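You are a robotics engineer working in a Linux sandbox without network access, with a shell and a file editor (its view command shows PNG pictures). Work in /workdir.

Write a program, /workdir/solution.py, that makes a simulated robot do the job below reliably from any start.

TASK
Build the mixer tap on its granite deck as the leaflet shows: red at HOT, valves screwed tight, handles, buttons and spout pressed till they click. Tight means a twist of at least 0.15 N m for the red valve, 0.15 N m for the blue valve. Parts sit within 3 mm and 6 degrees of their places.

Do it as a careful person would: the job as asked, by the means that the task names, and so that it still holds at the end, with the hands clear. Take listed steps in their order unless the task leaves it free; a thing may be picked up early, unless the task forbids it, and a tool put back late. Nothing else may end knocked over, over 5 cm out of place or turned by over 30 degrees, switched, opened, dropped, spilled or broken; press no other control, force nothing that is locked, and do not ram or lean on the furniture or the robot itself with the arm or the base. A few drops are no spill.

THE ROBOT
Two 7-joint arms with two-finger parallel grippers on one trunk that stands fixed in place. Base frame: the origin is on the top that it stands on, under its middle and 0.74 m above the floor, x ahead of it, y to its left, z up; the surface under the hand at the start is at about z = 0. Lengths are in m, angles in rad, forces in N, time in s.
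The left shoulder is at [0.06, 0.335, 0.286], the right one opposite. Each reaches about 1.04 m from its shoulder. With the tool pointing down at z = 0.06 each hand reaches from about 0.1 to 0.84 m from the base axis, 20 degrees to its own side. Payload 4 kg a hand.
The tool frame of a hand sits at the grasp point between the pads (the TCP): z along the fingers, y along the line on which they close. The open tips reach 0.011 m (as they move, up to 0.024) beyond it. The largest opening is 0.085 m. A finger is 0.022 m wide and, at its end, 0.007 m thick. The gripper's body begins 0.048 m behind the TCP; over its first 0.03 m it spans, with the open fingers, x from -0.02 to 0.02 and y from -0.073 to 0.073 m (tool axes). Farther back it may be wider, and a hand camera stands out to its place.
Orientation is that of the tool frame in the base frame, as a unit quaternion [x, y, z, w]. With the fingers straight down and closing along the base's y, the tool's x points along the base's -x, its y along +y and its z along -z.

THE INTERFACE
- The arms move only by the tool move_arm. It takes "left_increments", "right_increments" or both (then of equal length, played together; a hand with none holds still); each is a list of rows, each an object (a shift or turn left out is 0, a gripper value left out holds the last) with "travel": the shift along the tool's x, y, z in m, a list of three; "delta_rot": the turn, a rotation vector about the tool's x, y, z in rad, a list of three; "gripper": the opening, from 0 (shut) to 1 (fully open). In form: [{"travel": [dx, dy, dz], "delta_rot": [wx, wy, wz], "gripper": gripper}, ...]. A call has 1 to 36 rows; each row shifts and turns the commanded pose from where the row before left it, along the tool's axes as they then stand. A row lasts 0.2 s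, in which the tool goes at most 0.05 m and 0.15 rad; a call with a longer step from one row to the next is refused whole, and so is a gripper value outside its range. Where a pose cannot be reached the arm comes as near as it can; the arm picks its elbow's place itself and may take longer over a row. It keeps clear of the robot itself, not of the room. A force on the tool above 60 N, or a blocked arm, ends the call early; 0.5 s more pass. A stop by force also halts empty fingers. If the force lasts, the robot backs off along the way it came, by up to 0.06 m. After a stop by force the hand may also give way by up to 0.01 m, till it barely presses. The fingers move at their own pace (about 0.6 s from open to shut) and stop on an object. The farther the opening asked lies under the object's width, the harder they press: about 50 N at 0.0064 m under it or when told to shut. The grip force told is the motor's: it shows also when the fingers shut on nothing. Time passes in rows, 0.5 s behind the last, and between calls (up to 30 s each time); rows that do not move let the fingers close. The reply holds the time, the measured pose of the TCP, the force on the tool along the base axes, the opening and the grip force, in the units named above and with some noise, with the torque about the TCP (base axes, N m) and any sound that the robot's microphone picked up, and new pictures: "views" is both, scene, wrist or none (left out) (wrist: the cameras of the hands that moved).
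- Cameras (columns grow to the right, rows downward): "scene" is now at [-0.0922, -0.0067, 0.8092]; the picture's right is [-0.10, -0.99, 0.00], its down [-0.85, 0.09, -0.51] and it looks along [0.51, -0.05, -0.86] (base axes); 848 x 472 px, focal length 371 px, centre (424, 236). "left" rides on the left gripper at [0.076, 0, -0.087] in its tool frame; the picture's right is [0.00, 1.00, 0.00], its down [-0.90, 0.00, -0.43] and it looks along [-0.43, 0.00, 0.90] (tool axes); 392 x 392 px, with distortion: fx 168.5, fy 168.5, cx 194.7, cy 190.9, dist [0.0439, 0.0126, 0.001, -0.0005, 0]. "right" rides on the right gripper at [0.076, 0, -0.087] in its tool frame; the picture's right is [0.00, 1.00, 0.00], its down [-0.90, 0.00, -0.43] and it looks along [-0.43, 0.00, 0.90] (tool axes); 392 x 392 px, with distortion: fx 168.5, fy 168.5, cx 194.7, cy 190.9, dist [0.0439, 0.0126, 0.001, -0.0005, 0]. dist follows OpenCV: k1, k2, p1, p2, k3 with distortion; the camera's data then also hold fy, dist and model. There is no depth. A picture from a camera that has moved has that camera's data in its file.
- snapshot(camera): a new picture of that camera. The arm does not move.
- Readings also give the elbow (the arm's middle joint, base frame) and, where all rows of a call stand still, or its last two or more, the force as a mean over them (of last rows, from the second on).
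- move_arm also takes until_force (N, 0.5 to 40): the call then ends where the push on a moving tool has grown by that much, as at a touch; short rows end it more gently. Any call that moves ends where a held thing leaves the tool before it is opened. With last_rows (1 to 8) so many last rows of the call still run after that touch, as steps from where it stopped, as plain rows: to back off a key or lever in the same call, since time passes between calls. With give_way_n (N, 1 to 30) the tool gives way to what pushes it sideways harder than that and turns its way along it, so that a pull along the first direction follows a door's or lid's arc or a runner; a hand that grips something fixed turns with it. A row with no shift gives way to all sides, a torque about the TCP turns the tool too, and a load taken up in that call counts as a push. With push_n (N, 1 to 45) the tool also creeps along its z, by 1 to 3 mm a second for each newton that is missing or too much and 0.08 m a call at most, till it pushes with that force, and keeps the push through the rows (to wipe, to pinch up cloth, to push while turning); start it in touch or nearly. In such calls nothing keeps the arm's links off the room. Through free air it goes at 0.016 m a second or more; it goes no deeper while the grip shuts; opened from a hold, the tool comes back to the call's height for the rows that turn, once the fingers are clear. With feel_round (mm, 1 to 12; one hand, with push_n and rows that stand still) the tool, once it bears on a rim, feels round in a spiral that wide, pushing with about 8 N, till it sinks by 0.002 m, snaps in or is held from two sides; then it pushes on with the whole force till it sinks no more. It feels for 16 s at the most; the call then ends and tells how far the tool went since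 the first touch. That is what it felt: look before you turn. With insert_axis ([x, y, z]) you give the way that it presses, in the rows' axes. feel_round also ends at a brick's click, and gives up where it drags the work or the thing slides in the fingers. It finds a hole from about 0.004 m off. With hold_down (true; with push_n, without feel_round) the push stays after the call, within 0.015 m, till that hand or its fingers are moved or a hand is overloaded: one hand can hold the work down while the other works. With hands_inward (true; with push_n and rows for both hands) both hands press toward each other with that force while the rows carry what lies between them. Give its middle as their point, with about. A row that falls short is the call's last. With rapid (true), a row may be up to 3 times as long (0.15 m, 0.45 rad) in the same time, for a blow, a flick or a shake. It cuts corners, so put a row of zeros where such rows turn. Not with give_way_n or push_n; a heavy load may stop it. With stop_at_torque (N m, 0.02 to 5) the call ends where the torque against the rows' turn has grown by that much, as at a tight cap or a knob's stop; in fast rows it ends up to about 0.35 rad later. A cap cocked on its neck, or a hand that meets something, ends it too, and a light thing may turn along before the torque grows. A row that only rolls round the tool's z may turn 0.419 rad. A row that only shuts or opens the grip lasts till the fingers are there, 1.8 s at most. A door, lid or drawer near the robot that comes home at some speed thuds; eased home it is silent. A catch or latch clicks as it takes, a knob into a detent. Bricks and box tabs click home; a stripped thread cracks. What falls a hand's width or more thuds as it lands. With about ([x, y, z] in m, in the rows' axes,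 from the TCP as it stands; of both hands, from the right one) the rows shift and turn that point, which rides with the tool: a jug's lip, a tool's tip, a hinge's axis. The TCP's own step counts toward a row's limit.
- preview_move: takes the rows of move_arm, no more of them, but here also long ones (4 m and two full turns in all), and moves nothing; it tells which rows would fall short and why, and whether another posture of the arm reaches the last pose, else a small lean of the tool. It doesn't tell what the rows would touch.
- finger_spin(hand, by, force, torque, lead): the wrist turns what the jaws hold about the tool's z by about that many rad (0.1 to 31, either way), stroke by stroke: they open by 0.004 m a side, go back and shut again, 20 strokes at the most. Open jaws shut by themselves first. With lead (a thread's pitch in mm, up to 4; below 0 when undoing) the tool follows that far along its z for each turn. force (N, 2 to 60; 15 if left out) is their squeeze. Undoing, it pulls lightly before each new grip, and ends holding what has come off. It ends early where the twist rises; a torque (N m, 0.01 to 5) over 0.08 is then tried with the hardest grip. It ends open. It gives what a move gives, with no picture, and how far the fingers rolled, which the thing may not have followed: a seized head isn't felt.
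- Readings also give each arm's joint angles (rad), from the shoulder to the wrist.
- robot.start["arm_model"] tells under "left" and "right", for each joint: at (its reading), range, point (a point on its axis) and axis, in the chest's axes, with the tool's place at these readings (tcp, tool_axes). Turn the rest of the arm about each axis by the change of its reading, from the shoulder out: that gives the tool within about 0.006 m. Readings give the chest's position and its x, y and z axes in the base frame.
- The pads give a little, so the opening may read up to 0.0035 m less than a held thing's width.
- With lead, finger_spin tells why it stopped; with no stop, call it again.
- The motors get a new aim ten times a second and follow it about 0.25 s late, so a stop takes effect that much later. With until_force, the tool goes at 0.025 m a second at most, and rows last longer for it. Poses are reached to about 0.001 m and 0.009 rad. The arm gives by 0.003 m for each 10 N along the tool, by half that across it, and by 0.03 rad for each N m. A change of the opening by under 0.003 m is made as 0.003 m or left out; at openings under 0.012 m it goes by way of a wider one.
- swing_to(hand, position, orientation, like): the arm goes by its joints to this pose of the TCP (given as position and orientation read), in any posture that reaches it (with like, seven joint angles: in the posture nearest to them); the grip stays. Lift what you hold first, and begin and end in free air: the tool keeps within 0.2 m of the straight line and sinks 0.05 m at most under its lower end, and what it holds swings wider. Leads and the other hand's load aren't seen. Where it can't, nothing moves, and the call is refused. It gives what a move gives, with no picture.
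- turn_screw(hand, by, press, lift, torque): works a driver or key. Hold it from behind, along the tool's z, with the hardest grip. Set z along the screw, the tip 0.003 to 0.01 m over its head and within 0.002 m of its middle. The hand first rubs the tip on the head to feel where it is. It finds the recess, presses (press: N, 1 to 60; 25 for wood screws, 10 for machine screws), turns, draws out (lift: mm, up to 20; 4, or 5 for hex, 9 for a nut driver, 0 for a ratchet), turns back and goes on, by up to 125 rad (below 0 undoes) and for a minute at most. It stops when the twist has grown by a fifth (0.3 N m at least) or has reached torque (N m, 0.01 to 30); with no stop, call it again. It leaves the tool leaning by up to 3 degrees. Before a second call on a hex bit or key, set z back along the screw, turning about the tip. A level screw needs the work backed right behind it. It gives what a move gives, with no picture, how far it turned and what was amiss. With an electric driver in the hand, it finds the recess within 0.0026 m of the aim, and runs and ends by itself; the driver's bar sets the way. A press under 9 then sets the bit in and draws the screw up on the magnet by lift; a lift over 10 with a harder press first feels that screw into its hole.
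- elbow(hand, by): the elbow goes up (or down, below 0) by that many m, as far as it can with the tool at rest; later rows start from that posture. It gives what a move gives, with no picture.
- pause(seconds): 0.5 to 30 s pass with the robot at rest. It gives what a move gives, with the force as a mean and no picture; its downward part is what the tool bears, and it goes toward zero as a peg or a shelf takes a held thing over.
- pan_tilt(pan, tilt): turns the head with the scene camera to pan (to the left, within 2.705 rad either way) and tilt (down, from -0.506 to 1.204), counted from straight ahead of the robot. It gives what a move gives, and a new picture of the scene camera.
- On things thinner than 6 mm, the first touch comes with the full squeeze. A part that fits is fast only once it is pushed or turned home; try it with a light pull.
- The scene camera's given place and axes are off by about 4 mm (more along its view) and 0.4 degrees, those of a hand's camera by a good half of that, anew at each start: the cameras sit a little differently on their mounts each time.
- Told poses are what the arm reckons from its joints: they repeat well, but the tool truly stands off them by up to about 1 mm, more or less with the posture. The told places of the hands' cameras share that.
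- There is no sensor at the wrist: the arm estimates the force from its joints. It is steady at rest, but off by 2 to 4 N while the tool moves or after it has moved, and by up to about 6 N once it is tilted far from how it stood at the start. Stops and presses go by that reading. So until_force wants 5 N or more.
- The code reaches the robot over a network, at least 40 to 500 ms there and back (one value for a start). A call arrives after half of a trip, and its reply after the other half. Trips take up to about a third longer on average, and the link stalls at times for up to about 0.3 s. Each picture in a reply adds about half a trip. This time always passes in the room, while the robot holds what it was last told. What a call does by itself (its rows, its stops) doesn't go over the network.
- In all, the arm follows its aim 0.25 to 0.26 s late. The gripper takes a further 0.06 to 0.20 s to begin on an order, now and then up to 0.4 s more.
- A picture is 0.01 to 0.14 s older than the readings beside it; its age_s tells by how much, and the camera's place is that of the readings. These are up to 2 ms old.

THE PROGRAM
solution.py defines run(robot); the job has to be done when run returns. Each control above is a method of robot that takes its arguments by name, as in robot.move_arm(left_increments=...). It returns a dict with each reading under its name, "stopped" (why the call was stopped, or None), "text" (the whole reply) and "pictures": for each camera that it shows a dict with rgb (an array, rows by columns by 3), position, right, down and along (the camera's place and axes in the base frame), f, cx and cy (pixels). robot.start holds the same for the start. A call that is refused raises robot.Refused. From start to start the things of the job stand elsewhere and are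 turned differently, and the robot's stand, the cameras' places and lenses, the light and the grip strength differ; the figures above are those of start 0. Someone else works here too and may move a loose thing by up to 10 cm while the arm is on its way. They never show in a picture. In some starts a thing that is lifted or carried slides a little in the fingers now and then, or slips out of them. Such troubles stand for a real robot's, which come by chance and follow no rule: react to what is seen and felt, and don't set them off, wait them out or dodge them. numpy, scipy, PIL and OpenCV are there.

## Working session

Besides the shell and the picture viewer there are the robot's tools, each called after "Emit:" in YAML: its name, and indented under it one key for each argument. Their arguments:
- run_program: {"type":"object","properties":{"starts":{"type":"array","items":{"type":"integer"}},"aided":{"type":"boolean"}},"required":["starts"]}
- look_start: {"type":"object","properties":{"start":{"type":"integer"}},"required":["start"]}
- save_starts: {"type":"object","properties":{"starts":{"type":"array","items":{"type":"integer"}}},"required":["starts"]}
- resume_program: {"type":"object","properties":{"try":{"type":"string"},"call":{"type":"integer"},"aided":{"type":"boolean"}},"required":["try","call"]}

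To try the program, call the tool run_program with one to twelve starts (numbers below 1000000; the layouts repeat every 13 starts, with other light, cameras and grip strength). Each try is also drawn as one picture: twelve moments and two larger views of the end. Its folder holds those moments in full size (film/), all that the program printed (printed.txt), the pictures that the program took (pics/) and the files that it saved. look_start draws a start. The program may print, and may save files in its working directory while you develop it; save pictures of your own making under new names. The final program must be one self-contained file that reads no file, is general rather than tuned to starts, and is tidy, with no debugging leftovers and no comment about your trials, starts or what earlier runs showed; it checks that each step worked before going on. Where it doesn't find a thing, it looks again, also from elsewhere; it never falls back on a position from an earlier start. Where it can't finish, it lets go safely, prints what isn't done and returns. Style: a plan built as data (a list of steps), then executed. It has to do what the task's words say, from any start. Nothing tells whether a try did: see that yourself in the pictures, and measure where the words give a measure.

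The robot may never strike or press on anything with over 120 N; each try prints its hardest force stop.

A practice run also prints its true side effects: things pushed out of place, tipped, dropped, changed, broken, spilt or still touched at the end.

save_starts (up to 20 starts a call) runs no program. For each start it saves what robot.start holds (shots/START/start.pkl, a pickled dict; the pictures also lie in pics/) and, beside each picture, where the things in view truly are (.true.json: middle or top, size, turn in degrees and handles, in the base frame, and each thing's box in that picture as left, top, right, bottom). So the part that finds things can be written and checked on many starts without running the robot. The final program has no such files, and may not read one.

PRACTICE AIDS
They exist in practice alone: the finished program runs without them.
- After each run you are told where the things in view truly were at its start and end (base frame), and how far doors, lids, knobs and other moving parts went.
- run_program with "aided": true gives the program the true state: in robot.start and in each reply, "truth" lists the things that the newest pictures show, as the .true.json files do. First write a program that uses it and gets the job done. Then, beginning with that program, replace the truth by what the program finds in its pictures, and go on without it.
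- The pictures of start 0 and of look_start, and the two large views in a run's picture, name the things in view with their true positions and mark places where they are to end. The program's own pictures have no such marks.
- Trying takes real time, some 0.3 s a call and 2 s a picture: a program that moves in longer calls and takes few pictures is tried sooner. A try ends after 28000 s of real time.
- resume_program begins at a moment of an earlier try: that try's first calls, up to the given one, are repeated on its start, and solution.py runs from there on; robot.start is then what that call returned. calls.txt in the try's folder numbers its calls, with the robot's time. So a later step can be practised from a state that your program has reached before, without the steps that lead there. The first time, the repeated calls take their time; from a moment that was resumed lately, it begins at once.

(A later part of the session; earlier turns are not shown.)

```bash
cd /workdir; cat dev/c2b_stray.py dev/c3_hand.py
```

```text
# ----------------------------------------------------------------------------------------------
# Parts that have fallen or been moved: their edges are tried in each pose that they may rest in
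# ----------------------------------------------------------------------------------------------

SIGHT_LEVEL = 0.018  # about how far the middle of a part lies over what it rests on
RISES = (0, 0.009, 0.019, 0.029, 0.039)  # it may rest on a mat or on other parts


@dataclass
class Body:
    """A part as a solid that may rest in any of several poses."""
    edges: list
    rests: list
    waist: float  # how far over its foot it is best gripped from the side
    lying: float = np.pi / 2  # the tilt at which it is laid down on the way from upside down to upright
    clear: float = 0.29  # the least score at which its edges count as seen

    def lowest(self, frame):
        """How low it reaches at `frame`."""
        eye = carry(inverse(frame), frame[:3, 3] - (0.01, 0.01, 1))
        return min(carry(frame, edge.seen_from(eye)[0])[:, 2].min() for edge in self.edges)


def rests(*tilts, spins=(0,)):
    """Turns that tilt a part by so many degrees toward all sides."""
    return [upright((0, 0, 0), yaw) @ pose(turn=(0, tilt, 0)) @ upright((0, 0, 0), spin)
            for tilt in np.radians(tilts) for spin in np.radians(spins)
            for yaw in np.linspace(0, 2 * np.pi, round(30 * np.sin(tilt)) or 1, endpoint=False)]


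PLATE_SIDES = repeated(np.linspace((0.028, -0.1, 0.01), (0.028, 0.1, 0.01), 40), np.tile((1.0, 0, 0), (40, 1)), 2)
SPOKES = heading(np.arange(4) * np.pi / 2)
VALVE_BODY = Body([Turned((0, 0), (8.5, 0), (8.5, 8), (13.3, 8), (13.3, 22.5), (10.7, 22.5), (10.7, 28), (3.5, 28),
                          (3.5, 56), (0, 56))], rests(0, 25, 65, 80, 95, 110), 0.018, clear=0.23)
BUTTON_BODY = Body([Turned((0, 0), (5.3, 0), (5.3, 5), (10.4, 5), (10.4, 14.5), (0, 15.5))], rests(0, 42, 90, 135, 180), 0.01)
BODIES = {
    RED_VALVE: VALVE_BODY, BLUE_VALVE: VALVE_BODY, RED_BUTTON: BUTTON_BODY, BLUE_BUTTON: BUTTON_BODY,
    ROSETTE: Body([Turned((15, 0), (26, 0), (26, 6), (23.5, 9.5), (15, 9.5))], rests(0, 16, 70, 110, 164, 180), 0.004, 1.3),
    SHROUD: Body([Turned((15.8, 0), (20.5, 0), (20.5, 24.5), (15, 29.5), (4.3, 29.5))], rests(0, 18, 90, 162, 180), 0.014),
    SLEEVE: Body([Turned((4, 0), (7.5, 0), (7.5, 15.5), (4, 15.5))], rests(0, 45, 90), 0.008, clear=0.36),
    HANDLE: Body([Turned((0, 20), (8.8, 0), (13.3, 0), (13.3, 32.5), (6, 32.5), (0, 26)),
                  Balls(SPOKES * 0.024 + 0.0265 * UP, 0.0042),
                  *(Tube(np.outer(np.linspace(0.015, 0.021, 5), spoke) + 0.0265 * UP, 0.0028) for spoke in SPOKES)],
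                 rests(0, 15, 168, 180, spins=range(0, 90, 15)) + rests(67, 80, spins=[45]), 0.017, 1.3, 0.17),
    COLLAR: Body([Turned((13.2, 0), (23.5, 0), (23.5, 4), (20.2, 8), (20.2, 29.5), (13.2, 29.5))],
                 rests(0, 18, 90, 160, 180), 0.021),
    BUSH: Body([Turned((13.4, 0), (18.5, 0), (18.5, 10), (13.4, 10))], rests(0, 20, 65, 90), 0.005),
    SPOUT: Body([SPOUT.marks, SPIGOT, Turned((0, 0), (8.7, 0), (8.7, 19), (17, 19), (17, 29), (10.5, 29))], [], 0.06),
}


def sketch(view, frame, edges, middle, step):
    """A filter that finds the edges of a part at `frame` on a level grid round `middle`, and their number."""
    eye = carry(inverse(frame), view.eye)
    points, across, _ = map(np.vstack, zip(*(edge.seen_from(eye) for edge in edges)))
    here, ahead = (on_level(view.eye, carry(frame, each) - view.eye, middle[2]) - middle
                   for each in (points, points + np.cross(across, eye - points) / 100))
    cells = np.round(here[:, :2] / step).astype(int)
    size = abs(cells).max(0)
    kernel = np.zeros(2 * size + 1, complex)
    np.add.at(kernel, tuple((size - cells).T), -(unit(ahead - here) @ (1, -1j, 0)) ** 2)
    return kernel, len(cells)


def resting_guesses(views, spot, kind, step=0.001):
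    """For each pose that a part may rest in, its best places near a spot: on the level of the spot or risen over it."""
    body, middle = BODIES[kind], spot + SIGHT_LEVEL * UP
    points = grid(pose(middle), *[0.05 + kind.height / 2] * 2, step)
    fields = [edge_field(view, points, None)[0] for view in views]
    slants = [(middle - view.eye)[:2] / (middle - view.eye)[2] / step for view in views]
    for turn in body.rests:
        frame = shifted(turn, spot - (*carry(turn, kind.middle)[:2], body.lowest(turn)))
        kernels, counts = zip(*(sketch(view, frame, body.edges, middle, step) for view in views))
        fits = [blur(fftconvolve(field, kernel, "same").real, 1) for field, kernel in zip(fields, kernels)]
        scores = np.array([sum(np.roll(fit, np.round(rise * slant).astype(int), (0, 1)) for fit, slant in zip(fits, slants))
                           for rise in RISES]) / sum(counts)
        places = np.dstack([points[..., :2] - middle[:2], np.take(RISES, scores.argmax(0))])
        for place, score in peaks(places, scores.max(0), 3, 0.035):
            nearness = 1 / (1 + (norm(place[:2]) / (0.05 + kind.height)) ** 2)
            yield Part(kind, shifted(frame, place), score * nearness * np.mean(counts) ** 0.3)


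def find_resting(views, spot, kind, taken):
    """The likeliest pose of a part that rests near a spot, away from the points that other things take up."""
    body = BODIES[kind]
    for _ in range(2):
        guesses = sorted((guess for guess in resting_guesses(views, spot, kind)
                          if norm(taken - guess.middle, axis=1).min() > 0.016), key=lambda part: -part.score)
        if not guesses:
            return None
        spot = np.append(guesses[0].middle[:2], spot[2])
    level = [guess for guess in guesses[14:] if abs(guess.frame[2, 2]) > 0.999]
    rated = []
    for guess in guesses[:14] + level[:4]:
        tips = 0.12 * (abs(guess.frame[2, 2]) < 0.999)
        spread = (0.002, 0.002, 0.003, tips, tips, 0.1 if kind.marks else 0)
        frame = fit_edges(views, guess.frame, body.edges, spread, (0.003, 0.002, 0.0012)).frame
        counts = [sum(len(edge.seen_from(carry(inverse(frame), view.eye))[0]) for view in views) for edge in body.edges]
        score = np.average([edge_scores(views, frame[None], edge, 0.0008)[0] for edge in body.edges], weights=counts)
        part = Part(kind, frame, score)
        part.score *= stands_out(views, part)
        rated.append((part.score * np.sqrt(sum(counts)) * (1 - tips / 3), part))
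    return max(rated, key=lambda pair: pair[0])[1]


def brass_spots(views, area, half):
    """Places over an area at which the views agree on a piece of brass like the spout's spigot."""
    layers = np.array([grid(raised_to(area, z), *half, 0.002) for z in np.arange(0.01, 0.2, 0.004)])
    scores = []
    for points in layers:
        blobs = [np.maximum(blur(brass, 1.5) - blur(brass, 8), 0) for brass in (brassy(view, points) for view in views)]
        scores.append(np.mean([one * other for one, other in itertools.combinations(blobs, 2)], 0))
    return [point for point, score in peaks(layers, np.array(scores), 2, 0.08) if score > 0.1]


def best_tubes(views, frames, line, count):
    """Those of the frames, well apart, at which the views show a chrome tube along a line."""
    scores = np.max([edge_scores(views, frames, Tube(line, share * TUBE_RADIUS), 0.003) for share in (0.7, 1)], 0)
    ends = frames[:, :3] @ np.append(line[-1], 1)
    scores[ends[:, 2] < 0] = -1
    return [frames[norm(ends - end, axis=1).argmin()] for end, _ in peaks(ends, scores, count, 0.02)]


def find_fallen_spout(views, spot):
    """The spout however it rests near a spot: its stem is tried all round its spigot, and its arch round the stem."""
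    line, turns, parts = SPOUT.marks.points, np.radians(np.arange(0, 360, 3)), []
    for spigot in brass_spots(views, pose(spot), (0.13, 0.13)):
        stems = np.array([upright(spigot, yaw) @ pose(turn=(0, tilt, 0)) @ pose(-0.008 * UP)
                          for tilt in turns[8:53] for yaw in turns])
        for stem in best_tubes(views, stems, line[:16:2], 6):
            spun = np.array([stem @ upright((0, 0, 0), turn) for turn in turns])
            for frame in best_tubes(views, spun, line[22::2], 2):
                tube = Gleam(line, TUBE_RADIUS, BRASS) if abs(frame[2, 1]) > 0.9 else SPOUT.marks
                for _ in range(3):
                    frame = fit_edges(views, frame, [tube] + BODIES[SPOUT].edges[1:], (0.005,) * 3 + (0.08,) * 3,
                                      (0.004, 0.002, 0.0012)).frame
                parts.append(Part(SPOUT, frame, edge_scores(views, frame[None], tube, 0.001)[0]))
    return max(parts, key=lambda part: part.score, default=None)


def find_slanted_plate(views, area):
    """The plate where it lies aslant on other things, from its outer holes; None if it isn't there."""
    holes = [peak for z in np.arange(0.01, 0.165, 0.006)
             for peak in peaks(*ring_scores(views, raised_to(area, z), (0.22, 0.22), [circle(0.015)], 0.001), 8, 0.03)]
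    frames = []
    for (hot, _), (cold, _) in itertools.combinations(holes, 2):
        x, y, z = cold - hot
        if abs(norm(cold - hot) - 2 * SOCKETS["cold"]) < 0.005:
            slant = upright((hot + cold) / 2, np.arctan2(-x, y)) @ pose(turn=(np.arctan2(z, np.hypot(x, y)), 0, 0))
            frames += [slant @ pose(turn=(0, roll, 0)) @ pose(-PLATE.height * UP) for roll in np.linspace(-0.45, 0.45, 7)]
    if not frames:
        return None
    edges = PLATE.edges + [PLATE_SIDES]
    scores = sum(edge_scores(views, np.array(frames), edge, 0.002) for edge in edges)
    fits = [fit_edges(views, frames[index], edges, (0.003, 0.003, 0.004, 0.03, 0.1, 0.03), (0.003, 0.002, 0.0012)).frame
            for index in np.argsort(-scores)[:8]]
    scores = np.mean([edge_scores(views, np.array(fits), edge, 0.0012) for edge in edges], 0)
    note("slanted", np.round(scores, 2))
    return Part(PLATE, fits[scores.argmax()], scores.max()) if scores.max() > 0.45 else None


def hidden(eye, points, columns):
    """Whether one of the columns stands in the line of sight to each point, or right behind it."""
    blocked = False
    for z in np.arange(points[..., 2].min() - 0.01, min(eye[2] - 0.03, 0.2), 0.015):
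        passed = on_level(eye, points.reshape(-1, 3) - eye, z)[:, None, :2]
        tall = columns[columns[:, 2] > z - 0.008]
        blocked |= (norm(passed - tall[:, :2], axis=2) < tall[:, 3] + 0.003).any(1)
    return blocked.reshape(points.shape[:-1])


def warmth(colours):
    return np.log(np.maximum(colours[..., 0], 0) + 12) - np.log(np.maximum(colours[..., 2], 0) + 12)


def off_brown(view, points):
    """How much colder, and how much warmer, than the bench and the mats a view is at points (each up to 1)."""
    colours, seen = view.sample(points)
    warm = warmth(colours) - np.percentile(warmth(blur(view.rgb, 2)[20:210:4, ::4]), 70)
    return ramp(warm, -0.09, -0.19), ramp(warm, 0.2, 0.4), seen


def stands_out(views, part):
    """Whether the views show something else than the bench or a mat at a part's waist; at a button's, its colour."""
    points = carry(part.frame, circle(0.3 * part.kind.width, BODIES[part.kind].waist).points)[None]
    if BODIES[part.kind] is BUTTON_BODY:
        colours = [view.sample(points)[0] for view in views]
        return sorted(np.mean(each @ part.kind.tint > 0.3 * each.mean(2)) for each in colours)[-2] > 0.4
    return np.median([np.mean(np.add(*off_brown(view, points)[:2])) for view in views]) > 0.35


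def odd_spots(views, area, half, columns, size, step=0.003):
    """Places on the bench where something of about a size stands out."""
    points = grid(raised_to(area, SIGHT_LEVEL), *half, step)
    total = count = 0
    for view in views:
        cold, warm, seen = off_brown(view, points)
        floor = cv2.dilate(cv2.erode(np.uint8((cold > 0.1) | ~seen), np.ones((23, 23))), np.ones((27, 27)))
        seen &= (floor == 0) & ~hidden(view.eye, points, columns)
        total, count = total + seen * (cold + warm), count + seen
    odd = total / np.maximum(count, 1)
    around = blur(odd, 0.025 / step) / (blur(np.float32(count > 0), 0.025 / step) + 0.01)
    spots = peaks(points, blur(odd, size / 3 / step) - around, 4, 0.045)
    return [point * (1, 1, 0) for point, score in spots if score > 0.22]


def new_spots(before, view, columns):
    """Places on the bench and the mats that were bare in one view of the head and no longer are in another."""
    (points, old, was_seen), (_, colours, seen) = (from_above(each, SIGHT_LEVEL) for each in (before, view))
    old, warm = blur(warmth(old), 0.7), blur(warmth(colours), 0.7)
    wood = np.percentile(old[seen], 90)
    bare = cv2.erode(np.uint8(was_seen & (old > 0.5 * wood)), np.ones((3, 3))) > 0
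    change = blur(seen * bare * ramp(abs(warm - old) / wood, 0.25, 0.6), 1.5)
    spots = np.array([point for point, score in peaks(points, change, 10, 0.05) if score > 0.2]).reshape(-1, 3)
    return [spot * (1, 1, 0) for spot in spots if not hidden(view.eye, spot[None], columns)[0]]


def on_mat(point, mats, margin=0.0):
    return any((abs(carry(inverse(mat), point)[:2]) < np.add(MAT_HALF, margin)).all() for mat in mats)


def bare_spots(view, mats):
    """Places on the bench and the mats that the head's view shows to be clear, each with the radius that is."""
    points, colours, seen = from_above(view, MAT_TOP / 2)
    shades = blur(np.log(colours), 0.7)
    rough = np.hypot(*np.gradient(shades, axis=(0, 1))).max(2)
    near = np.any([(abs(carry(inverse(mat), points)[..., :2]) < (0.17, 0.28)).all(2) for mat in mats], 0)
    brown = warmth(colours) > 0.45 * np.percentile(warmth(colours)[near & seen], 80)
    brink = cv2.dilate(cv2.erode(np.uint8(~brown), np.ones((25, 25))), np.ones((41, 41))) > 0
    room = distance_transform_edt(seen & near & brown & ~brink & (rough < 0.06)) * BENCH_STEP
    return [(np.append(point[:2], MAT_TOP * on_mat(point, mats)), radius)
            for point, radius in peaks(points, room, 24, 0.06) if radius > 0.018]


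# ----------------------------------------------------------------------------------------------
# A hand
# ----------------------------------------------------------------------------------------------

FULL_WIDTH = 0.085
TOOL_LENGTH = 0.31  # from the wrist to the TCP
CAMERA_BEHIND = 0.076
ARM_STIFFNESS = 1400  # N / m, where it is least
HARDEST_STOP = 40  # N
REACH = (0.255, 0.705)  # from the shoulder to the wrist, with the elbow clear of its stops
ROLL_RANGE = 2.5  # how far the hand may roll either way from looking at its own shoulder
LEANS = sorted(np.arange(-0.8, 0.81, 0.02), key=abs)
PARK_POSTURE = [-0.5, 0.25, 0.0, 1.35, 0.0, 1.55, 1.57]
STILL = {"travel": [0, 0, 0]}
RACKS = (0, 0, 0.03, 2.0)  # a column that takes in the bench, the mats and the racks on them


def tip_depth(width):
    """How far the fingertips reach beyond the TCP at an opening."""
    return np.sqrt(0.05715 ** 2 - (width / 2 - 0.0049) ** 2) - 0.0317


def leaning(tips, yaw, lean, width):
    """The tool with its fingertips at a point, leant about its y; above 0, the camera comes to lie on top."""
    return tool_down(tips, yaw) @ pose(turn=(0, lean, 0)) @ pose((0, 0, -tip_depth(width)))


def hand_outline(width):
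    """Discs that cover the hand from below, in its tool frame: x, y, z, radius."""
    tip, side = tip_depth(width), width / 2
    finger = [(x, side + 0.0035, tip, 0.004) for x in (-0.007, 0.007)]
    finger += [(x, side + 0.006, tip - 0.015, 0.006) for x in (-0.005, 0.005)]
    finger += [(0, side + 0.013, tip - 0.032, 0.013), (0, 0.035 + side / 2, -0.02, 0.015),
               (0, 0.047 + side / 4, -0.04, 0.016)]
    body = [(0, 0, -0.048, 0.025), (0, 0, -0.078, 0.046), (0.085, 0, -0.08, 0.02), (0.04, 0, -0.13, 0.06),
            (0, 0, -0.19, 0.05), (0, 0, -0.25, 0.06), (0, 0, -0.31, 0.06)]
    return np.vstack([finger, np.multiply(finger, (1, -1, 1, 1)), body])


def gaps(tool, outline, columns):
    """How far each disc of an outline lies beside, and how far over, each upright column."""
    discs = carry_columns(tool, outline)[:, None]
    beside = norm(discs[..., :2] - columns[:, :2], axis=2) - discs[..., 3] - columns[:, 3]
    return beside, discs[..., 2] - discs[..., 3] * np.sin(tilt_of(tool)) - columns[:, 2]


def clearance(tool, outline, columns):
    return np.maximum(*gaps(tool, outline, columns)).min()


def lifted_clear(tool, outline, columns, margin=0.012):
    beside, over = gaps(tool, outline, columns)
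    return shifted(tool, np.max(margin - over, where=beside < margin, initial=0) * UP)


def between(start, goal, share):
    change = inverse(start) @ goal
    return start @ pose(change[:3, 3] * share, turn_of(change) * share)


def rows_along(way, step, turn=0.14):
    rows = []
    for start, goal in zip(way, way[1:]):
        change = inverse(start) @ goal
        shift, spin = change[:3, 3], turn_of(change)
        count = int(np.ceil(max(norm(shift) / step, norm(spin) / turn) - 1e-4))
        rows += [{"travel": (shift @ pose(turn=spin * i / count)[:3, :3] / count).tolist(),
                  "delta_rot": (spin / count).tolist()} for i in range(count)]
    return rows


class Hand:
    """An arm: its last readings, the pose that it was last sent to (`aim`) and its camera."""

    def __init__(self, robot, side):
        self.robot, self.side = robot, side
        self.sign = 1 if side == "left" else -1
        self.shoulder = np.add(robot.start["chest position"], robot.start["arm_model"][side]["point"][1])
        self.heard = ""
        self.read(robot.start)
        self.aim = self.tool
        self.mount = inverse(self.tool) @ camera_frame(robot.start["pictures"][side])
        self.calibrated = False

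    def read(self, reply):
        turn = Rotation.from_quat(reply[f"{self.side}_orientation"]).as_rotvec()
        self.tool = pose(reply[f"{self.side}_position"], turn)
        self.width = reply[f"{self.side}_grip_width"]
        self.heard += str(reply.get("heard", ""))
        self.reply = reply

    def control(self, name, **arguments):
        """Run one of the robot's own controls, after which the aim is wherever the tool stands."""
        self.read(getattr(self.robot, name)(hand=self.side, **arguments))
        self.aim = self.tool
        return self.reply

    def play(self, rows, views="none", **options):
        """Run rows. Tells whether they ran to their end."""
        while rows:
            batch, rows = rows[:36], rows[36:]
            self.read(self.robot.move_arm(**{f"{self.side}_increments": batch},
                                          views="none" if rows else views, **options))
            if self.reply["stopped"]:
                break
        off = inverse(self.aim) @ self.tool
        self.aim = between(self.aim, self.tool, 0.3 if norm(turn_of(off)) < 0.03 else 1)
        if self.reply["stopped"] or norm(off[:3, 3]) > 0.003:
            self.aim[:3, 3] = self.tool[:3, 3]
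        return not self.reply["stopped"]

    def move(self, *goals, width=None, step=0.045, still=0, **options):
        rows = rows_along([self.aim, *goals], step)
        rows += [STILL] * (still if rows else max(still, 1))
        if width is not None:
            rows[0] = {**rows[0], "gripper": float(np.clip(width / FULL_WIDTH, 0, 1))}
        self.aim = (self.aim, *goals)[-1]
        return self.play(rows, **options)

    def grip(self, width, **options):
        return self.play([{"gripper": float(np.clip(width / FULL_WIDTH, 0, 1))}], **options)

    def steer(self, goal, **options):
        """Go a short way to `goal`, making up for how far the tool stands off its aim."""
        return self.move(shifted(goal, self.aim[:3, 3] - self.tool[:3, 3]), **options)

    def rise(self, by, **options):
        return self.move(shifted(self.aim, by * UP), step=0.015, **options)

    def push(self, force, rows=15, **options):
        """Press straight down with a force."""
        return self.play([STILL] * rows, push_n=force, insert_axis=(-self.tool[2, :3]).tolist(), **options)

    def bear(self, force):
        """Go down on what the hand touches until it pushes back with a force. Faster rows overshoot the hardest stop."""
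        step = 0.002 + 0.0003 * max(force - HARDEST_STOP, 0)
        return self.move(shifted(self.aim, -(force / ARM_STIFFNESS + 0.004) * UP), step=step, until_force=min(force, HARDEST_STOP))

    def view(self):
        if self.side not in self.reply["pictures"]:
            self.move(views="wrist")
        return View(self.reply["pictures"][self.side], self.tool @ self.mount, self.tool)

    def look(self, *goals, **options):
        self.move(*goals, still=1, views="wrist", **options)
        return self.view()

    def bearing(self, point):
        x, y, _ = self.shoulder - point
        return np.arctan2(y, x)

    def roll(self, tool):
        """How far the hand is rolled from looking at its own shoulder."""
        return wrap(yaw_of(tool) - self.bearing(carry(tool, (0, 0, -TOOL_LENGTH))))

    def present_roll(self):
        by_joint = -self.sign * self.reply[f"{self.side}_joint angles"][6]
        return by_joint + wrap(self.roll(self.aim) - by_joint)

    def reaches(self, tool):
        return REACH[0] <= norm(carry(tool, (0, 0, -TOOL_LENGTH)) - self.shoulder) <= REACH[1]

    def manages(self, tool):
        return self.reaches(tool) and abs(self.roll(tool)) < ROLL_RANGE

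    def strain(self, tool, outline, columns, lift):
        """How awkward it is to come down by `lift` to a pose; infinite where the arm can't."""
        if not (self.manages(tool) and self.manages(shifted(tool, lift * UP))):
            return np.inf
        room = clearance(tool, outline, columns)
        if room < -0.01:
            return np.inf
        return 0.1 * self.roll(tool) ** 2 + 80 * max(0.008 - room, 0) + 400 * max(-room, 0) + 15 * (room < -0.003)

    def in_reach(self, tool):
        """The pose, leant to or from the shoulder as far as the arm needs to reach it."""
        axis = unit(np.cross(UP, self.shoulder - tool[:3, 3]))
        leant = (pose(tool[:3, 3], lean * axis) @ shifted(tool, -tool[:3, 3]) for lean in LEANS)
        return next(filter(self.reaches, leant), tool)

    def at_least(self, tool, height):
        return self.in_reach(raised_to(tool, max(tool[2, 3], height)))

    def clear_height(self, start, goal, outline, columns):
        """How high the tool has to be to pass from one pose to another."""
        shares = np.linspace(0, 1, 3 * len(rows_along([start, goal], 0.045, 0.3)) + 1)
        for height in np.arange(0.05, 0.45, 0.01):
            ends = self.at_least(start, height), self.at_least(goal, height)
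            if all(clearance(between(*ends, share), outline, columns) > 0.011 for share in shares):
                break
        return height

    def route(self, goal, outline, columns, start=None, low=False):
        """Up, across just clear of the columns and down to `goal`, rolling the way that the wrist allows.

        A low route climbs only where it has to, so that what it carries has not far to fall.
        """
        rolls = self.present_roll() if start is None else self.roll(start), self.roll(goal)
        start = self.aim if start is None else start
        way, columns = [start, goal], np.vstack([columns, RACKS])
        if abs(rolls[1] - rolls[0]) > 1 or norm((goal - start)[:3, 3]) > 0.1:
            middle = (start[:3, 3] + goal[:3, 3]) / 2
            way.insert(1, tool_down(middle, self.bearing(middle) + np.mean(rolls)))
            if low:
                stations = [between(a, b, share) for a, b in zip(way, way[1:]) for share in (0.25, 0.5, 0.75, 1)]
                way[1:-1] = [raised_to(station, min(start[2, 3], goal[2, 3])) for station in stations[:-1]]
        legs = [self.clear_height(a, b, outline, columns) for a, b in zip(way, way[1:])]
        ahead, behind = np.maximum.accumulate(legs[::-1])[::-1], np.maximum.accumulate(legs)
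        legs = np.minimum(ahead, behind) if low else np.maximum(ahead, behind)
        heights = np.maximum(np.append(legs, 0), np.append(0, legs))
        return [self.at_least(point, height) for point, height in zip(way, heights)] + [goal]

    def can_follow(self, way):
        rows = rows_along([self.aim, *way], 2.0, 3.0) or [STILL]
        try:
            return "fall short" not in self.robot.preview_move(**{f"{self.side}_increments": rows})["text"]
        except self.robot.Refused:
            return False

    def park(self):
        rest = tool_down((0.42, 0.54 * self.sign, 0.40), self.sign * (np.pi / 2 + 0.5))
        self.move(self.at_least(self.aim, 0.38))
        self.control("swing_to", position=rest[:3, 3].tolist(),
                     orientation=Rotation.from_matrix(rest[:3, :3]).as_quat().tolist(), like=PARK_POSTURE)
        self.aim = rest
```

```bash
cd /workdir; sed -n 1,450p dev/c4_job.py
```

```text
# ----------------------------------------------------------------------------------------------
# The plan, in the leaflet's order. Heights are those of a part's foot over the granite.
# ----------------------------------------------------------------------------------------------

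@dataclass(eq=False)
class Step:
    kind: Kind
    socket: str
    entry: float  # where it meets what it goes on or into
    caught: float  # under which it can only be on its way there
    seat: float  # where it ends
    finish: str = "lay"
    proud: float = 0.0  # how far over its seat it stands before it is screwed or pressed home
    forces: tuple = ()  # with which it is pressed home while it is still held

    def __str__(self):
        return f"{self.kind.name} ({self.socket})"

    def frame(self, deck, height, turn=0.0):
        return deck @ upright((0, SOCKETS[self.socket], height), turn)


PLAN = [
    Step(PLATE, "middle", 0.05, 0.021, 0.0, "bed"),
    Step(RED_VALVE, "hot", 0.027, 0.0245, 0.015, "screw", 0.007),
    Step(BLUE_VALVE, "cold", 0.027, 0.0245, 0.015, "screw", 0.007),
    Step(ROSETTE, "hot", 0.071, 0.022, 0.01),
    Step(ROSETTE, "cold", 0.071, 0.022, 0.01),
    Step(SHROUD, "hot", 0.071, 0.034, 0.02),
    Step(SHROUD, "cold", 0.071, 0.034, 0.02),
    Step(SLEEVE, "hot", 0.071, 0.063, 0.05),
    Step(SLEEVE, "cold", 0.071, 0.063, 0.05),
    Step(HANDLE, "hot", 0.071, 0.058, 0.05, "click", 0.0015, (26,)),
    Step(HANDLE, "cold", 0.071, 0.058, 0.05, "click", 0.0015, (26,)),
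    Step(RED_BUTTON, "hot", 0.084, 0.081, 0.077, "click", 0.0015, (26,)),
    Step(BLUE_BUTTON, "cold", 0.084, 0.081, 0.077, "click", 0.0015, (26,)),
    Step(COLLAR, "middle", 0.05, 0.018, 0.01),
    Step(BUSH, "middle", 0.05, 0.045, 0.04),
    Step(SPOUT, "middle", 0.05, 0.042, 0.031, "click", 0.002, (26, 33, 40, 50)),
]

LAST_STEP = PLAN[-1]
THREAD_PITCH = 0.00175
TIGHT = 0.5  # N m
STROKE = 4 * np.pi / 3
HOVER = 0.01
ROOMY, SNUG = 0.016, 0.012  # by how much the fingers open wider than a part
GRIP_LEANS = (0, 0.08, -0.08, 0.16, -0.16, 0.25, -0.25, 0.35, -0.35)
PLATE_GRIPS = (0, 0.01, -0.01, 0.02, -0.02, 0.04, -0.04)  # along it from its middle
REGRIP_LEANS = np.linspace(-0.75, 1.1, 16)
SWAYS = sorted(grid(pose((-0.0015, 0, 0)), 0.006, 0.0015, 0.0015).reshape(-1, 3), key=lambda sway: norm(sway * (1, 2, 0)))
SLIPS = sorted(grid(pose(), 0.0016, 0.0024, 0.0008).reshape(-1, 3), key=norm)[1:]
TRIES = 14
SURVEY_HALF = (0.19, 0.14)
SURVEY_SPOTS = ((0.09, -0.03), (-0.02, 0.04), (-0.07, -0.04))
DECK_COLUMNS = ([(x, y, 0, 0.028) for x in np.linspace(-0.04, 0.04, 3) for y in np.linspace(-0.1, 0.1, 6)]
                + [(x, y, 0, 0.0125) for x in np.linspace(-0.07, 0.07, 8) for y in np.linspace(-0.13, 0.13, 14)
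                   if abs(x) > 0.06 or abs(y) > 0.12]
                + [(0, y, OUTER_RIM if y else MIDDLE_RIM, 0.0145) for y in SOCKETS.values()])
LEAFLET_COLUMNS = [(x, y, top, 0.028) for x, top in ((-0.215, 0.05), (-0.24, 0.12), (-0.28, 0.2), (-0.32, 0.27))
                   for y in np.linspace(-0.33, 0.24, 17)]  # it leans back, behind the row of mats and deck


class Setback(Exception):
    """Something went otherwise than planned; the step may be tried again."""


class Stuck(Exception):
    """The job can't go on."""


@dataclass
class Load:
    """A part in the fingers."""
    part: Part
    held: np.ndarray  # its frame in the tool frame
    width: float

    @property
    def outline(self):
        discs = carry_columns(self.held, np.vstack([self.part.kind.feet, self.part.kind.bulk]))
        discs[:, 2] += discs[:, 3] * np.sin(tilt_of(self.held))
        return np.vstack([hand_outline(self.width), discs])


def first(results):
    return next(filter(None, results), None)


def swung(held, foot):
    """The spout's frame in the tool frame once it has swung and slid in the fingers, so that its foot is at `foot`."""
    x, y, z = foot
    pads = carry(inverse(held), (0, 0, 0.012))[2]
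    return held @ pose((0, 0, z + pads), (y / pads, -x / pads, 0)) @ pose((0, 0, -pads))


def span(kind, grasp):
    """How wide a part is between the fingers, with the tool at `grasp` on it."""
    endwise = min(abs(grasp[2, 1]), 1)
    if endwise < 0.2 or kind is SPOUT:
        return kind.width
    return kind.height * endwise + 2 * kind.bulk[0][3] * np.sqrt(1 - endwise ** 2)


def grip_points(part):
    """Where, and with which heading, a fallen part can be gripped, and whether that is by its waist."""
    kind, frame = part.kind, part.frame
    if kind is SPOUT:
        line = carry(frame, kind.marks.points)
        sites = [(carry(frame, BODIES[kind].waist * UP), frame[:3, 2])] + list(zip(line, np.gradient(line, axis=0)))[14::6]
        for index, (point, (x, y, _)) in enumerate(sites):
            yield from ((point, np.arctan2(y, x) + turn, index == 0) for turn in (0, np.pi))
        return
    yaws = list(top_heading(frame) + np.arange(12) * np.pi / 6)
    if abs(frame[2, 2]) > 0.9:
        yaws += [yaw_of(frame) + yaw for yaw in kind.grip_yaws]
    for yaw in yaws:
        x, y, endwise = abs(heading(yaw + np.pi / 2) @ frame[:3, :3])
        if endwise >= 0.2:
            yield part.middle, yaw, False
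        elif kind is not HANDLE or abs(x - y) < 0.35:
            yield carry(frame, BODIES[kind].waist * UP), yaw, True


def fallen_grips(part, floor):
    """Grips on a fallen part that lies on the level `floor`, and how the hand can turn it with them.

    Held by its waist it can be stood up or laid down; held anyhow it can be moved as it lies (a tilt of None).
    Gives their cost, the tool's pose on the part, and the part's frame as it is set down over the origin.
    """
    kind, body, axis = part.kind, BODIES[part.kind], part.frame[:3, 2]
    choices = [(tilt, 0) for tilt in (0, body.lying)] + [(None, aside) for aside in (0, -0.005, 0.005, -0.01, 0.01)]
    for (point, yaw, by_waist), lean, (tilt, aside) in itertools.product(grip_points(part), REGRIP_LEANS, choices):
        x, y, endwise = abs(heading(yaw + np.pi / 2) @ part.frame[:3, :3])
        fit = by_waist or tilt is None
        tool = tool_down(point + aside * heading(yaw), yaw) @ pose(turn=(0, lean, 0))
        pitch = np.arctan2(np.cross(UP, axis) @ tool[:3, 1], axis[2])
        landing_lean = lean if tilt is None else lean + np.copysign(tilt, pitch) - pitch
        if not (fit and REGRIP_LEANS[0] <= landing_lean <= REGRIP_LEANS[-1]) or tilt and axis[2] > -0.4:
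            continue
        turned = tool_down((0, 0, 0), 0) @ pose(turn=(0, landing_lean, 0))
        landed = turned @ inverse(tool) @ part.frame
        lowest, tips = body.lowest(landed), 0.008 * tool[:3, 2]
        for up, room, slant in ((UP, tool[2, 3] - floor - 0.0015, lean),
                                (tool[:3, :3] @ turned[2, :3], 0.001 - lowest, landing_lean)):
            tips += max(0.011 * abs(np.sin(slant)) - tips @ up - room, 0) * up
        shallow = max(0.004 + tips[2] - 0.011 * abs(np.sin(lean)), 0)
        still_to_do = 0 if tilt == 0 else 4 if tilt else 8 + (aside / 0.006) ** 2 + 4 * endwise * np.hypot(x, y)
        cost = still_to_do + 600 * shallow + lean ** 2 + landing_lean ** 2 * (8 if kind is HANDLE and tilt == 0 else 1)
        grasp = inverse(part.frame) @ shifted(tool, tips)
        if span(kind, grasp) + SNUG < FULL_WIDTH:
            yield (cost, grasp @ pose((0, 0, -tip_depth(span(kind, grasp)))),
                   shifted(landed, -np.append(carry(landed, kind.middle)[:2], lowest)))


class Job:
    def __init__(self, robot):
        self.robot = robot
        self.hands = [Hand(robot, side) for side in ("left", "right")]
        self.hand = self.load = self.deck = self.speckle = self.mats = self.facing = None
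        self.first_view = self.first_columns = None  # the bench as it was at the start
        self.loose, self.done, self.stands = [], [], []
        self.trails = {step.kind: [] for step in PLAN}  # where a part of each kind was last known to be, latest first
        self.proud = None  # how far the present step's part stands over its seat, once it is in its place
        self.thwarted = []  # poses of the tool on the way to which the hand has met something unseen

    # ---- The room

    def head_view(self, pan=0.0):
        self.use(None)
        picture = self.robot.pan_tilt(pan=pan, tilt=0.95)["pictures"]["scene"]
        return View(picture, camera_frame(picture))

    def overview(self):
        for pan in (0.0, -0.3, 0.3):
            view = self.head_view(pan)
            deck = find_deck(view)
            mats = None if deck is None else find_mats(view, deck)
            if mats:
                return view, deck, mats
        raise Setback("the deck and the mats are not in sight")

    def known(self):
        return self.loose + [Part(step.kind, step.frame(self.deck, step.seat)) for step in self.done]

    def columns(self, but=None):
        """All that a hand has to keep clear of."""
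        cold, hot = (mat[:3, 3] for mat in self.mats)
        row = upright((cold + hot) / 2, np.arctan2(*(cold - hot)[:2] * (-1, 1)))
        return np.vstack([carry_columns(self.deck, DECK_COLUMNS), carry_columns(row, LEAFLET_COLUMNS)]
                         + self.stands + [part.columns for part in self.known() if part is not but])

    def around(self, step, but=None):
        """The columns that stand up round a socket."""
        columns = self.columns(but)
        apart = norm(columns[:, :2] - step.frame(self.deck, 0)[:2, 3], axis=1)
        return columns[(apart > 0.01) & (columns[:, 2] > self.deck[2, 3] + 0.012)]

    def outline(self, width=None):
        """The hand with its load, or with its fingers at an opening."""
        return self.load.outline if self.load else hand_outline(self.hand.width if width is None else width)

    def route(self, goal, columns, width=None):
        """A way for the hand, on which its fingers may be going to another opening."""
        widths = [None] if width is None else np.linspace(self.hand.width, width, 3)
        return self.hand.route(goal, np.vstack([self.outline(each) for each in widths]), columns, low=bool(self.load))

    # ---- Moving about

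    def use(self, hand):
        """Work with one hand, the other parked. A hand's camera is calibrated when it is first needed."""
        if self.hand not in (None, hand):
            self.hand.park()
        self.hand = hand
        if hand and not hand.calibrated:
            self.learn_deck()

    def hand_for(self, *frames):
        def strain(hand):
            spans = [norm(frame[:2, 3] - hand.shoulder[:2]) for frame in frames]
            return max(max(spans) - 0.62, 0.3 - min(spans), 0) + 0.05 * (hand is not self.hand)
        return min(self.hands, key=strain)

    def approach(self, goal, but=None, width=None, **options):
        """Go to a pose: briskly as long as there is room to spare, and the rest of the way by touch."""
        hand, columns = self.hand, self.columns(but)
        roomy = lifted_clear(goal, self.outline(width), columns, 0.006)
        way = self.route(roomy, columns, width)
        if roomy[2, 3] > goal[2, 3]:
            if hand.move(*way, width=width) and not hand.move(goal, step=0.005, until_force=12):
                self.give_up_on(goal)
            way = []
        hand.move(*way, width=width, **options)

    def give_up_on(self, tool):
        self.thwarted.append(tool)
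        self.hand.rise(0.05)
        raise Setback("the hand met something on its way down")

    def look_from(self, *choices):
        """A view from the first of these poses that the arm can get to, raised where it has to be."""
        width = None if self.load else FULL_WIDTH
        outline, columns = self.outline(width), self.columns()
        for tool in choices:
            tool = lifted_clear(self.hand.in_reach(lifted_clear(tool, outline, columns)), outline, columns)
            way = self.route(tool, columns, width)
            if abs(self.hand.roll(tool)) < ROLL_RANGE and self.hand.can_follow(way):
                view = self.hand.look(*way, width=width)
                if self.hand.reply["stopped"]:
                    self.give_up_on(tool)
                return view
        raise Setback("the arm can't get to where it has to look from")

    def look_down(self, spot, yaw, z=0.2):
        """A view with the camera over a spot, headed as nearly along `yaw` as the arm allows."""
        yaws = yaw + np.array([0, np.pi, 0.6, -0.6, 1.2, -1.2, 1.8, -1.8])
        return self.look_from(*(raised_to(tool_down(spot + CAMERA_BEHIND * heading(each), each), z) for each in yaws))

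    # ---- The deck

    def learn_deck(self):
        hand = self.hand
        views = []
        for y, z, yaw, tilt in ((0.04, 0.2, 0, (0, 0)), (0.09, 0.08, 0, (0, 0)), (-0.09, 0.08, 0, (0, 0)),
                                (0, 0.08, -0.5, (0, 0)), (0, 0.08, 0.5, (0, 0)), (0, 0.08, 1.5, (0, 0)),
                                (0, 0.095, 0.5, (0.3, 0)), (0, 0.095, 0, (-0.3, 0)), (0, 0.095, 0, (0, 0.3)),
                                (0, 0.095, 0, (0, -0.3))):
            tools = [self.deck @ tool_down((0, y * hand.sign, z), hand.sign * (side + yaw)) @ pose(turn=(*tilt, 0))
                     for side in (np.pi / 2, -np.pi / 2)]
            views.append(self.look_from(*tools))
        found = calibrate(views, hand.mount, self.deck)
        if found is None:
            self.deck = raised_to(self.overview()[1], self.deck[2, 3])
            raise Setback("the views of the granite don't agree")
        hand.mount, deck = found
        if self.speckle is None:
            fit, speckle = map_deck([view.with_mount(hand.mount) for view in views], deck)
            note("deck", show(fit.frame), round(fit.support, 2))
            if fit.support < 0.35:
                raise Setback("the deck's sockets are not seen")
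            self.deck, self.speckle = fit.frame, speckle
        hand.calibrated = True

    def sight_deck(self, view):
        """Set the deck where a view shows it. Tells how far that is from where it was thought to be."""
        for within in (0.006, 0.03):
            seen = register(view, self.deck, self.speckle, within)
            if seen is not None:
                note("deck", show(inverse(self.deck) @ seen))
                before, self.deck = self.deck, raised_to(seen, self.deck[2, 3])
                return norm(carry(before, (0, 0.1, 0)) - carry(self.deck, (0, 0.1, 0)))
        return None

    def seek_deck(self):
        hand = self.hand
        for _ in range(2):
            if self.sight_deck(self.look_down(self.deck[:3, 3], yaw_of(hand.aim), 0.24)) is not None:
                return
            self.deck = raised_to(self.overview()[1], self.deck[2, 3])
            self.use(hand)
        raise Setback("the deck is not found")

    # ---- Finding the parts

    def missing(self):
        kinds = [step.kind for step in PLAN if step not in self.done]
        for part in self.loose:
            kinds.remove(part.kind)
        return kinds

    def lose(self, part, frame):
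        self.loose = [other for other in self.loose if other is not part]
        middle = carry(frame, part.kind.middle)
        self.trails[part.kind] = [middle] + [point for point in self.trails[part.kind][:1] if norm((point - middle)[:2]) > 0.04]

    def survey(self, area, z=0.2):
        self.use(self.hand_for(area, self.deck))
        outward = np.copysign(1, carry(inverse(self.deck), area[:3, 3])[1])
        return [self.look_down(carry(area, (x, y * outward, 0)), yaw_of(area) + outward * np.pi / 2, z)
                for x, y in SURVEY_SPOTS]

    def prepare(self):
        for hand in self.hands:
            hand.park()
        self.first_view, deck, self.mats = self.overview()
        if self.speckle is None:
            self.deck = deck
        self.loose = []
        guesses = [part for mat in self.mats for part in guess_parts(self.survey(mat), mat, SURVEY_HALF, self.missing())]
        self.loose = choose_parts(guesses, self.missing(), [])
        self.stands = [(*part.frame[:2, 3], 0.031, 0.02) for part in self.loose if part.kind is SPOUT]
        self.first_columns = self.columns()
        note("found", [(p.kind.name, mm(p.frame[:2, 3]).round().tolist(), round(float(p.score), 2)) for p in self.loose], "missing", [k.name for k in self.missing()])

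    def study(self, kind, spot, centred=False):
        """A part near a spot on the bench or the deck, from close views all round; None if there is none."""
        self.use(self.hand_for(pose(spot), self.deck))
        outline, columns, views = hand_outline(FULL_WIDTH), self.columns(), []
        height = 0.21 if kind is SPOUT else max(kind.height, 0.03) + 0.04
        for yaws in self.hand.bearing(spot) + np.add.outer((-2.0, -0.7, 0.7, 2.0), (0, 0.4, -0.4)):
            tools = [lifted_clear(tool_down(spot - 0.02 * heading(yaw) + height * UP, yaw), outline, columns) for yaw in yaws]
            tools.sort(key=lambda tool: hidden(carry(tool, self.hand.mount[:3, 3]), spot + [0.03 * UP], columns)[0])
            with suppress(Setback):
                views.append(self.look_from(*tools).whole())
        stubs = carry(self.deck, [(0, y, z) for y in SOCKETS.values() for z in (0.012, 0.024, 0.036)])
        taken = np.vstack([stubs, *(part.middle for part in self.known())])
        if len(views) < 2:
            return None
        part = find_fallen_spout(views, spot) if kind is SPOUT else find_resting(views, spot, kind, taken)
        note("study", mm(spot), len(views), part and (round(part.score, 2), round(np.degrees(tilt_of(part.frame))), mm(part.middle), truth_note(self, kind, part.frame)))
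        clear = BODIES[kind].clear
        if part is None or part.score < 0.7 * clear:
            return None
        centre = self.ground(carry(part.frame, 0.015 * UP) if kind is SPOUT else part.middle)
        if not centred and norm((centre - spot)[:2]) > 0.03:
            return self.study(kind, centre, True) or (part if part.score > 1.3 * clear else None)
        return part if part.score > clear else None

    def search_area(self, kind, area):
        """A part that stands or lies in an area of the bench, or on the deck; None if there is none."""
        on_deck = area[2, 3] > MAT_TOP
        if kind is SPOUT:
            views = self.survey(area, 0.22 + area[2, 3])
            levels = [self.deck[2, 3] + LAST_STEP.seat + LAST_STEP.proud if on_deck else None]
            standing = first(choose_parts(guess_parts(views, area, SURVEY_HALF, [kind], levels), [kind], []))
            fallen = (self.study(kind, self.ground(spot)) for spot in brass_spots(views, area, np.add(SURVEY_HALF, 0.03)))
            return standing or first(fallen)
        if kind is PLATE:
            views = [view.whole() for view in self.survey(area, 0.22 + area[2, 3])]
            level = guess_parts(views, area, SURVEY_HALF, [kind], (area[2, 3],) if on_deck else (None, MAT_TOP, 0.0))
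            return find_slanted_plate(views, area) or first(choose_parts(level, [kind], self.known()))
        views = self.survey(area)
        levels = np.add(self.deck[2, 3], (0, PLATE.height)) if on_deck else (None, MAT_TOP, 0.0)
        standing = choose_parts(guess_parts(views, area, SURVEY_HALF, [kind], levels), [kind], self.known())
        if on_deck:
            spots = list(carry(self.deck, [(x, y, 0) for x in (-0.045, 0.045) for y in SOCKETS.values()]))
        else:
            spots = odd_spots(views, area, SURVEY_HALF, self.columns(), min(kind.width, 0.03))
        spots = [self.ground(part.middle) for part in standing] + spots
        note("spots", mm(area[:3, 3]), [(mm(p.middle), round(p.score, 2)) for p in standing], [mm(p) for p in spots])
        return first(self.study(kind, spot) for spot in spots)

    def ground(self, point):
        """The point of the deck or the bench under a point."""
        over_deck = (abs(carry(inverse(self.deck), point)[:2]) < DECK_HALF).all()
        return np.append(point[:2], self.deck[2, 3] * over_deck)

    def likely_spots(self, kind):
        """Where a missing part was last, and then where the head sees something new."""
        trail = [self.ground(point) for point in self.trails[kind]]
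        yield from trail
        spots = new_spots(self.first_view, self.head_view(), np.vstack([self.first_columns, self.columns()]))
        note("new", [mm(spot) for spot in spots])
        yield from sorted(spots, key=lambda spot: norm(spot - (trail or [0])[0]))[:4]

    def search(self, kind):
        """A part that is not where it was, looked for from where it was last outward."""
        if kind not in (PLATE, SPOUT) and (part := first(self.study(kind, spot) for spot in self.likely_spots(kind))):
            return part
        beside_deck = [raised_to(self.deck @ upright((x, y, 0), np.pi / 2 * bool(x)), 0)
                       for x, y in ((0, -0.2), (0, 0.2), (-0.15, 0), (0.17, 0))]
        areas = self.mats + [self.deck] + beside_deck + [mat @ pose((0, y, 0)) for mat in self.mats for y in (-0.15, 0.15)]
        if self.trails[kind]:
            last = self.ground(self.trails[kind][0])
            areas.sort(key=lambda area: norm(area[:2, 3] - last[:2]))
            if not last[2] or kind in (PLATE, SPOUT):
                areas.insert(0, upright(last, yaw_of(self.deck)))
        for area in areas + [area @ upright((0, 0, 0), 0.6) for area in areas[:5]]:
            with suppress(Setback):
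                if part := self.search_area(kind, area):
                    return part
        raise Stuck(f"the {kind.name}: it is not found")

    def recover(self, kind):
        """Find a missing part. If it stands level, it is set on the level that it has to be on."""
        part = self.search(kind)
        part.refound = True
        if kind not in (PLATE, SPOUT) and tilt_of(part.frame) < LEVEL_WITHIN:
            level = min((0, MAT_TOP, kind.stored), key=lambda level: abs(level - part.frame[2, 3]))
            part.frame = upright(part.frame[:3, 3], yaw_of(part.frame))
            if abs(level - part.frame[2, 3]) < 0.003:
                part.frame[2, 3] = level
        self.loose.append(part)

    def ready(self, part):
        """Whether a part can be taken straight to its place."""
        if part.kind in (PLATE, SPOUT):
            return part.kind is PLATE or tilt_of(part.frame) < LEVEL_WITHIN
        return tilt_of(part.frame) < LEVEL_WITHIN and part.frame[2, 3] < self.deck[2, 3] / 2

    def inspect(self, part, grasp):
        """Set a part's frame from close views, ending with the open fingers over it. Tells whether it is there."""
        kind, hand = part.kind, self.hand
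        if kind is SPOUT:
            middle = carry(part.frame, (ARCH_RADIUS, 0, 0))
            views = [self.look_down(middle + side * 0.07 * part.frame[:3, 1], yaw_of(part.frame) - side * np.pi / 2,
                                    part.frame[2, 3] + 0.178).whole() for side in (-1, 1)]
            spread, reaches = SPOUT_SPREAD, (0.004, 0.002, 0.0012, 0.0008)
        else:
            views = [self.look_from(*(raised_to(part.frame @ grasp @ pose((x, y, 0)), 0.1 + part.frame[2, 3])
                                      for x, y in ((-0.06, 0.03), (-0.06, -0.03), (0, 0.05), (0, -0.05))))]
            aslant = (0.002, 0.02, 0.02) if tilt_of(part.frame) > 0.001 else (0.0003, 0, 0)
            spread, reaches = (0.005, 0.005, *aslant, 0.05 if kind.marks else 0), (0.003, 0.002, 0.0012, 0.0008)
        fit = fit_edges(views, part.frame, kind.edges, spread, reaches)
        note("A", show(inverse(part.frame) @ fit.frame), round(fit.support, 2))
        plain = kind.plain * (0.6 if part.refound else 1)
        if fit.support < plain:
            return False
```

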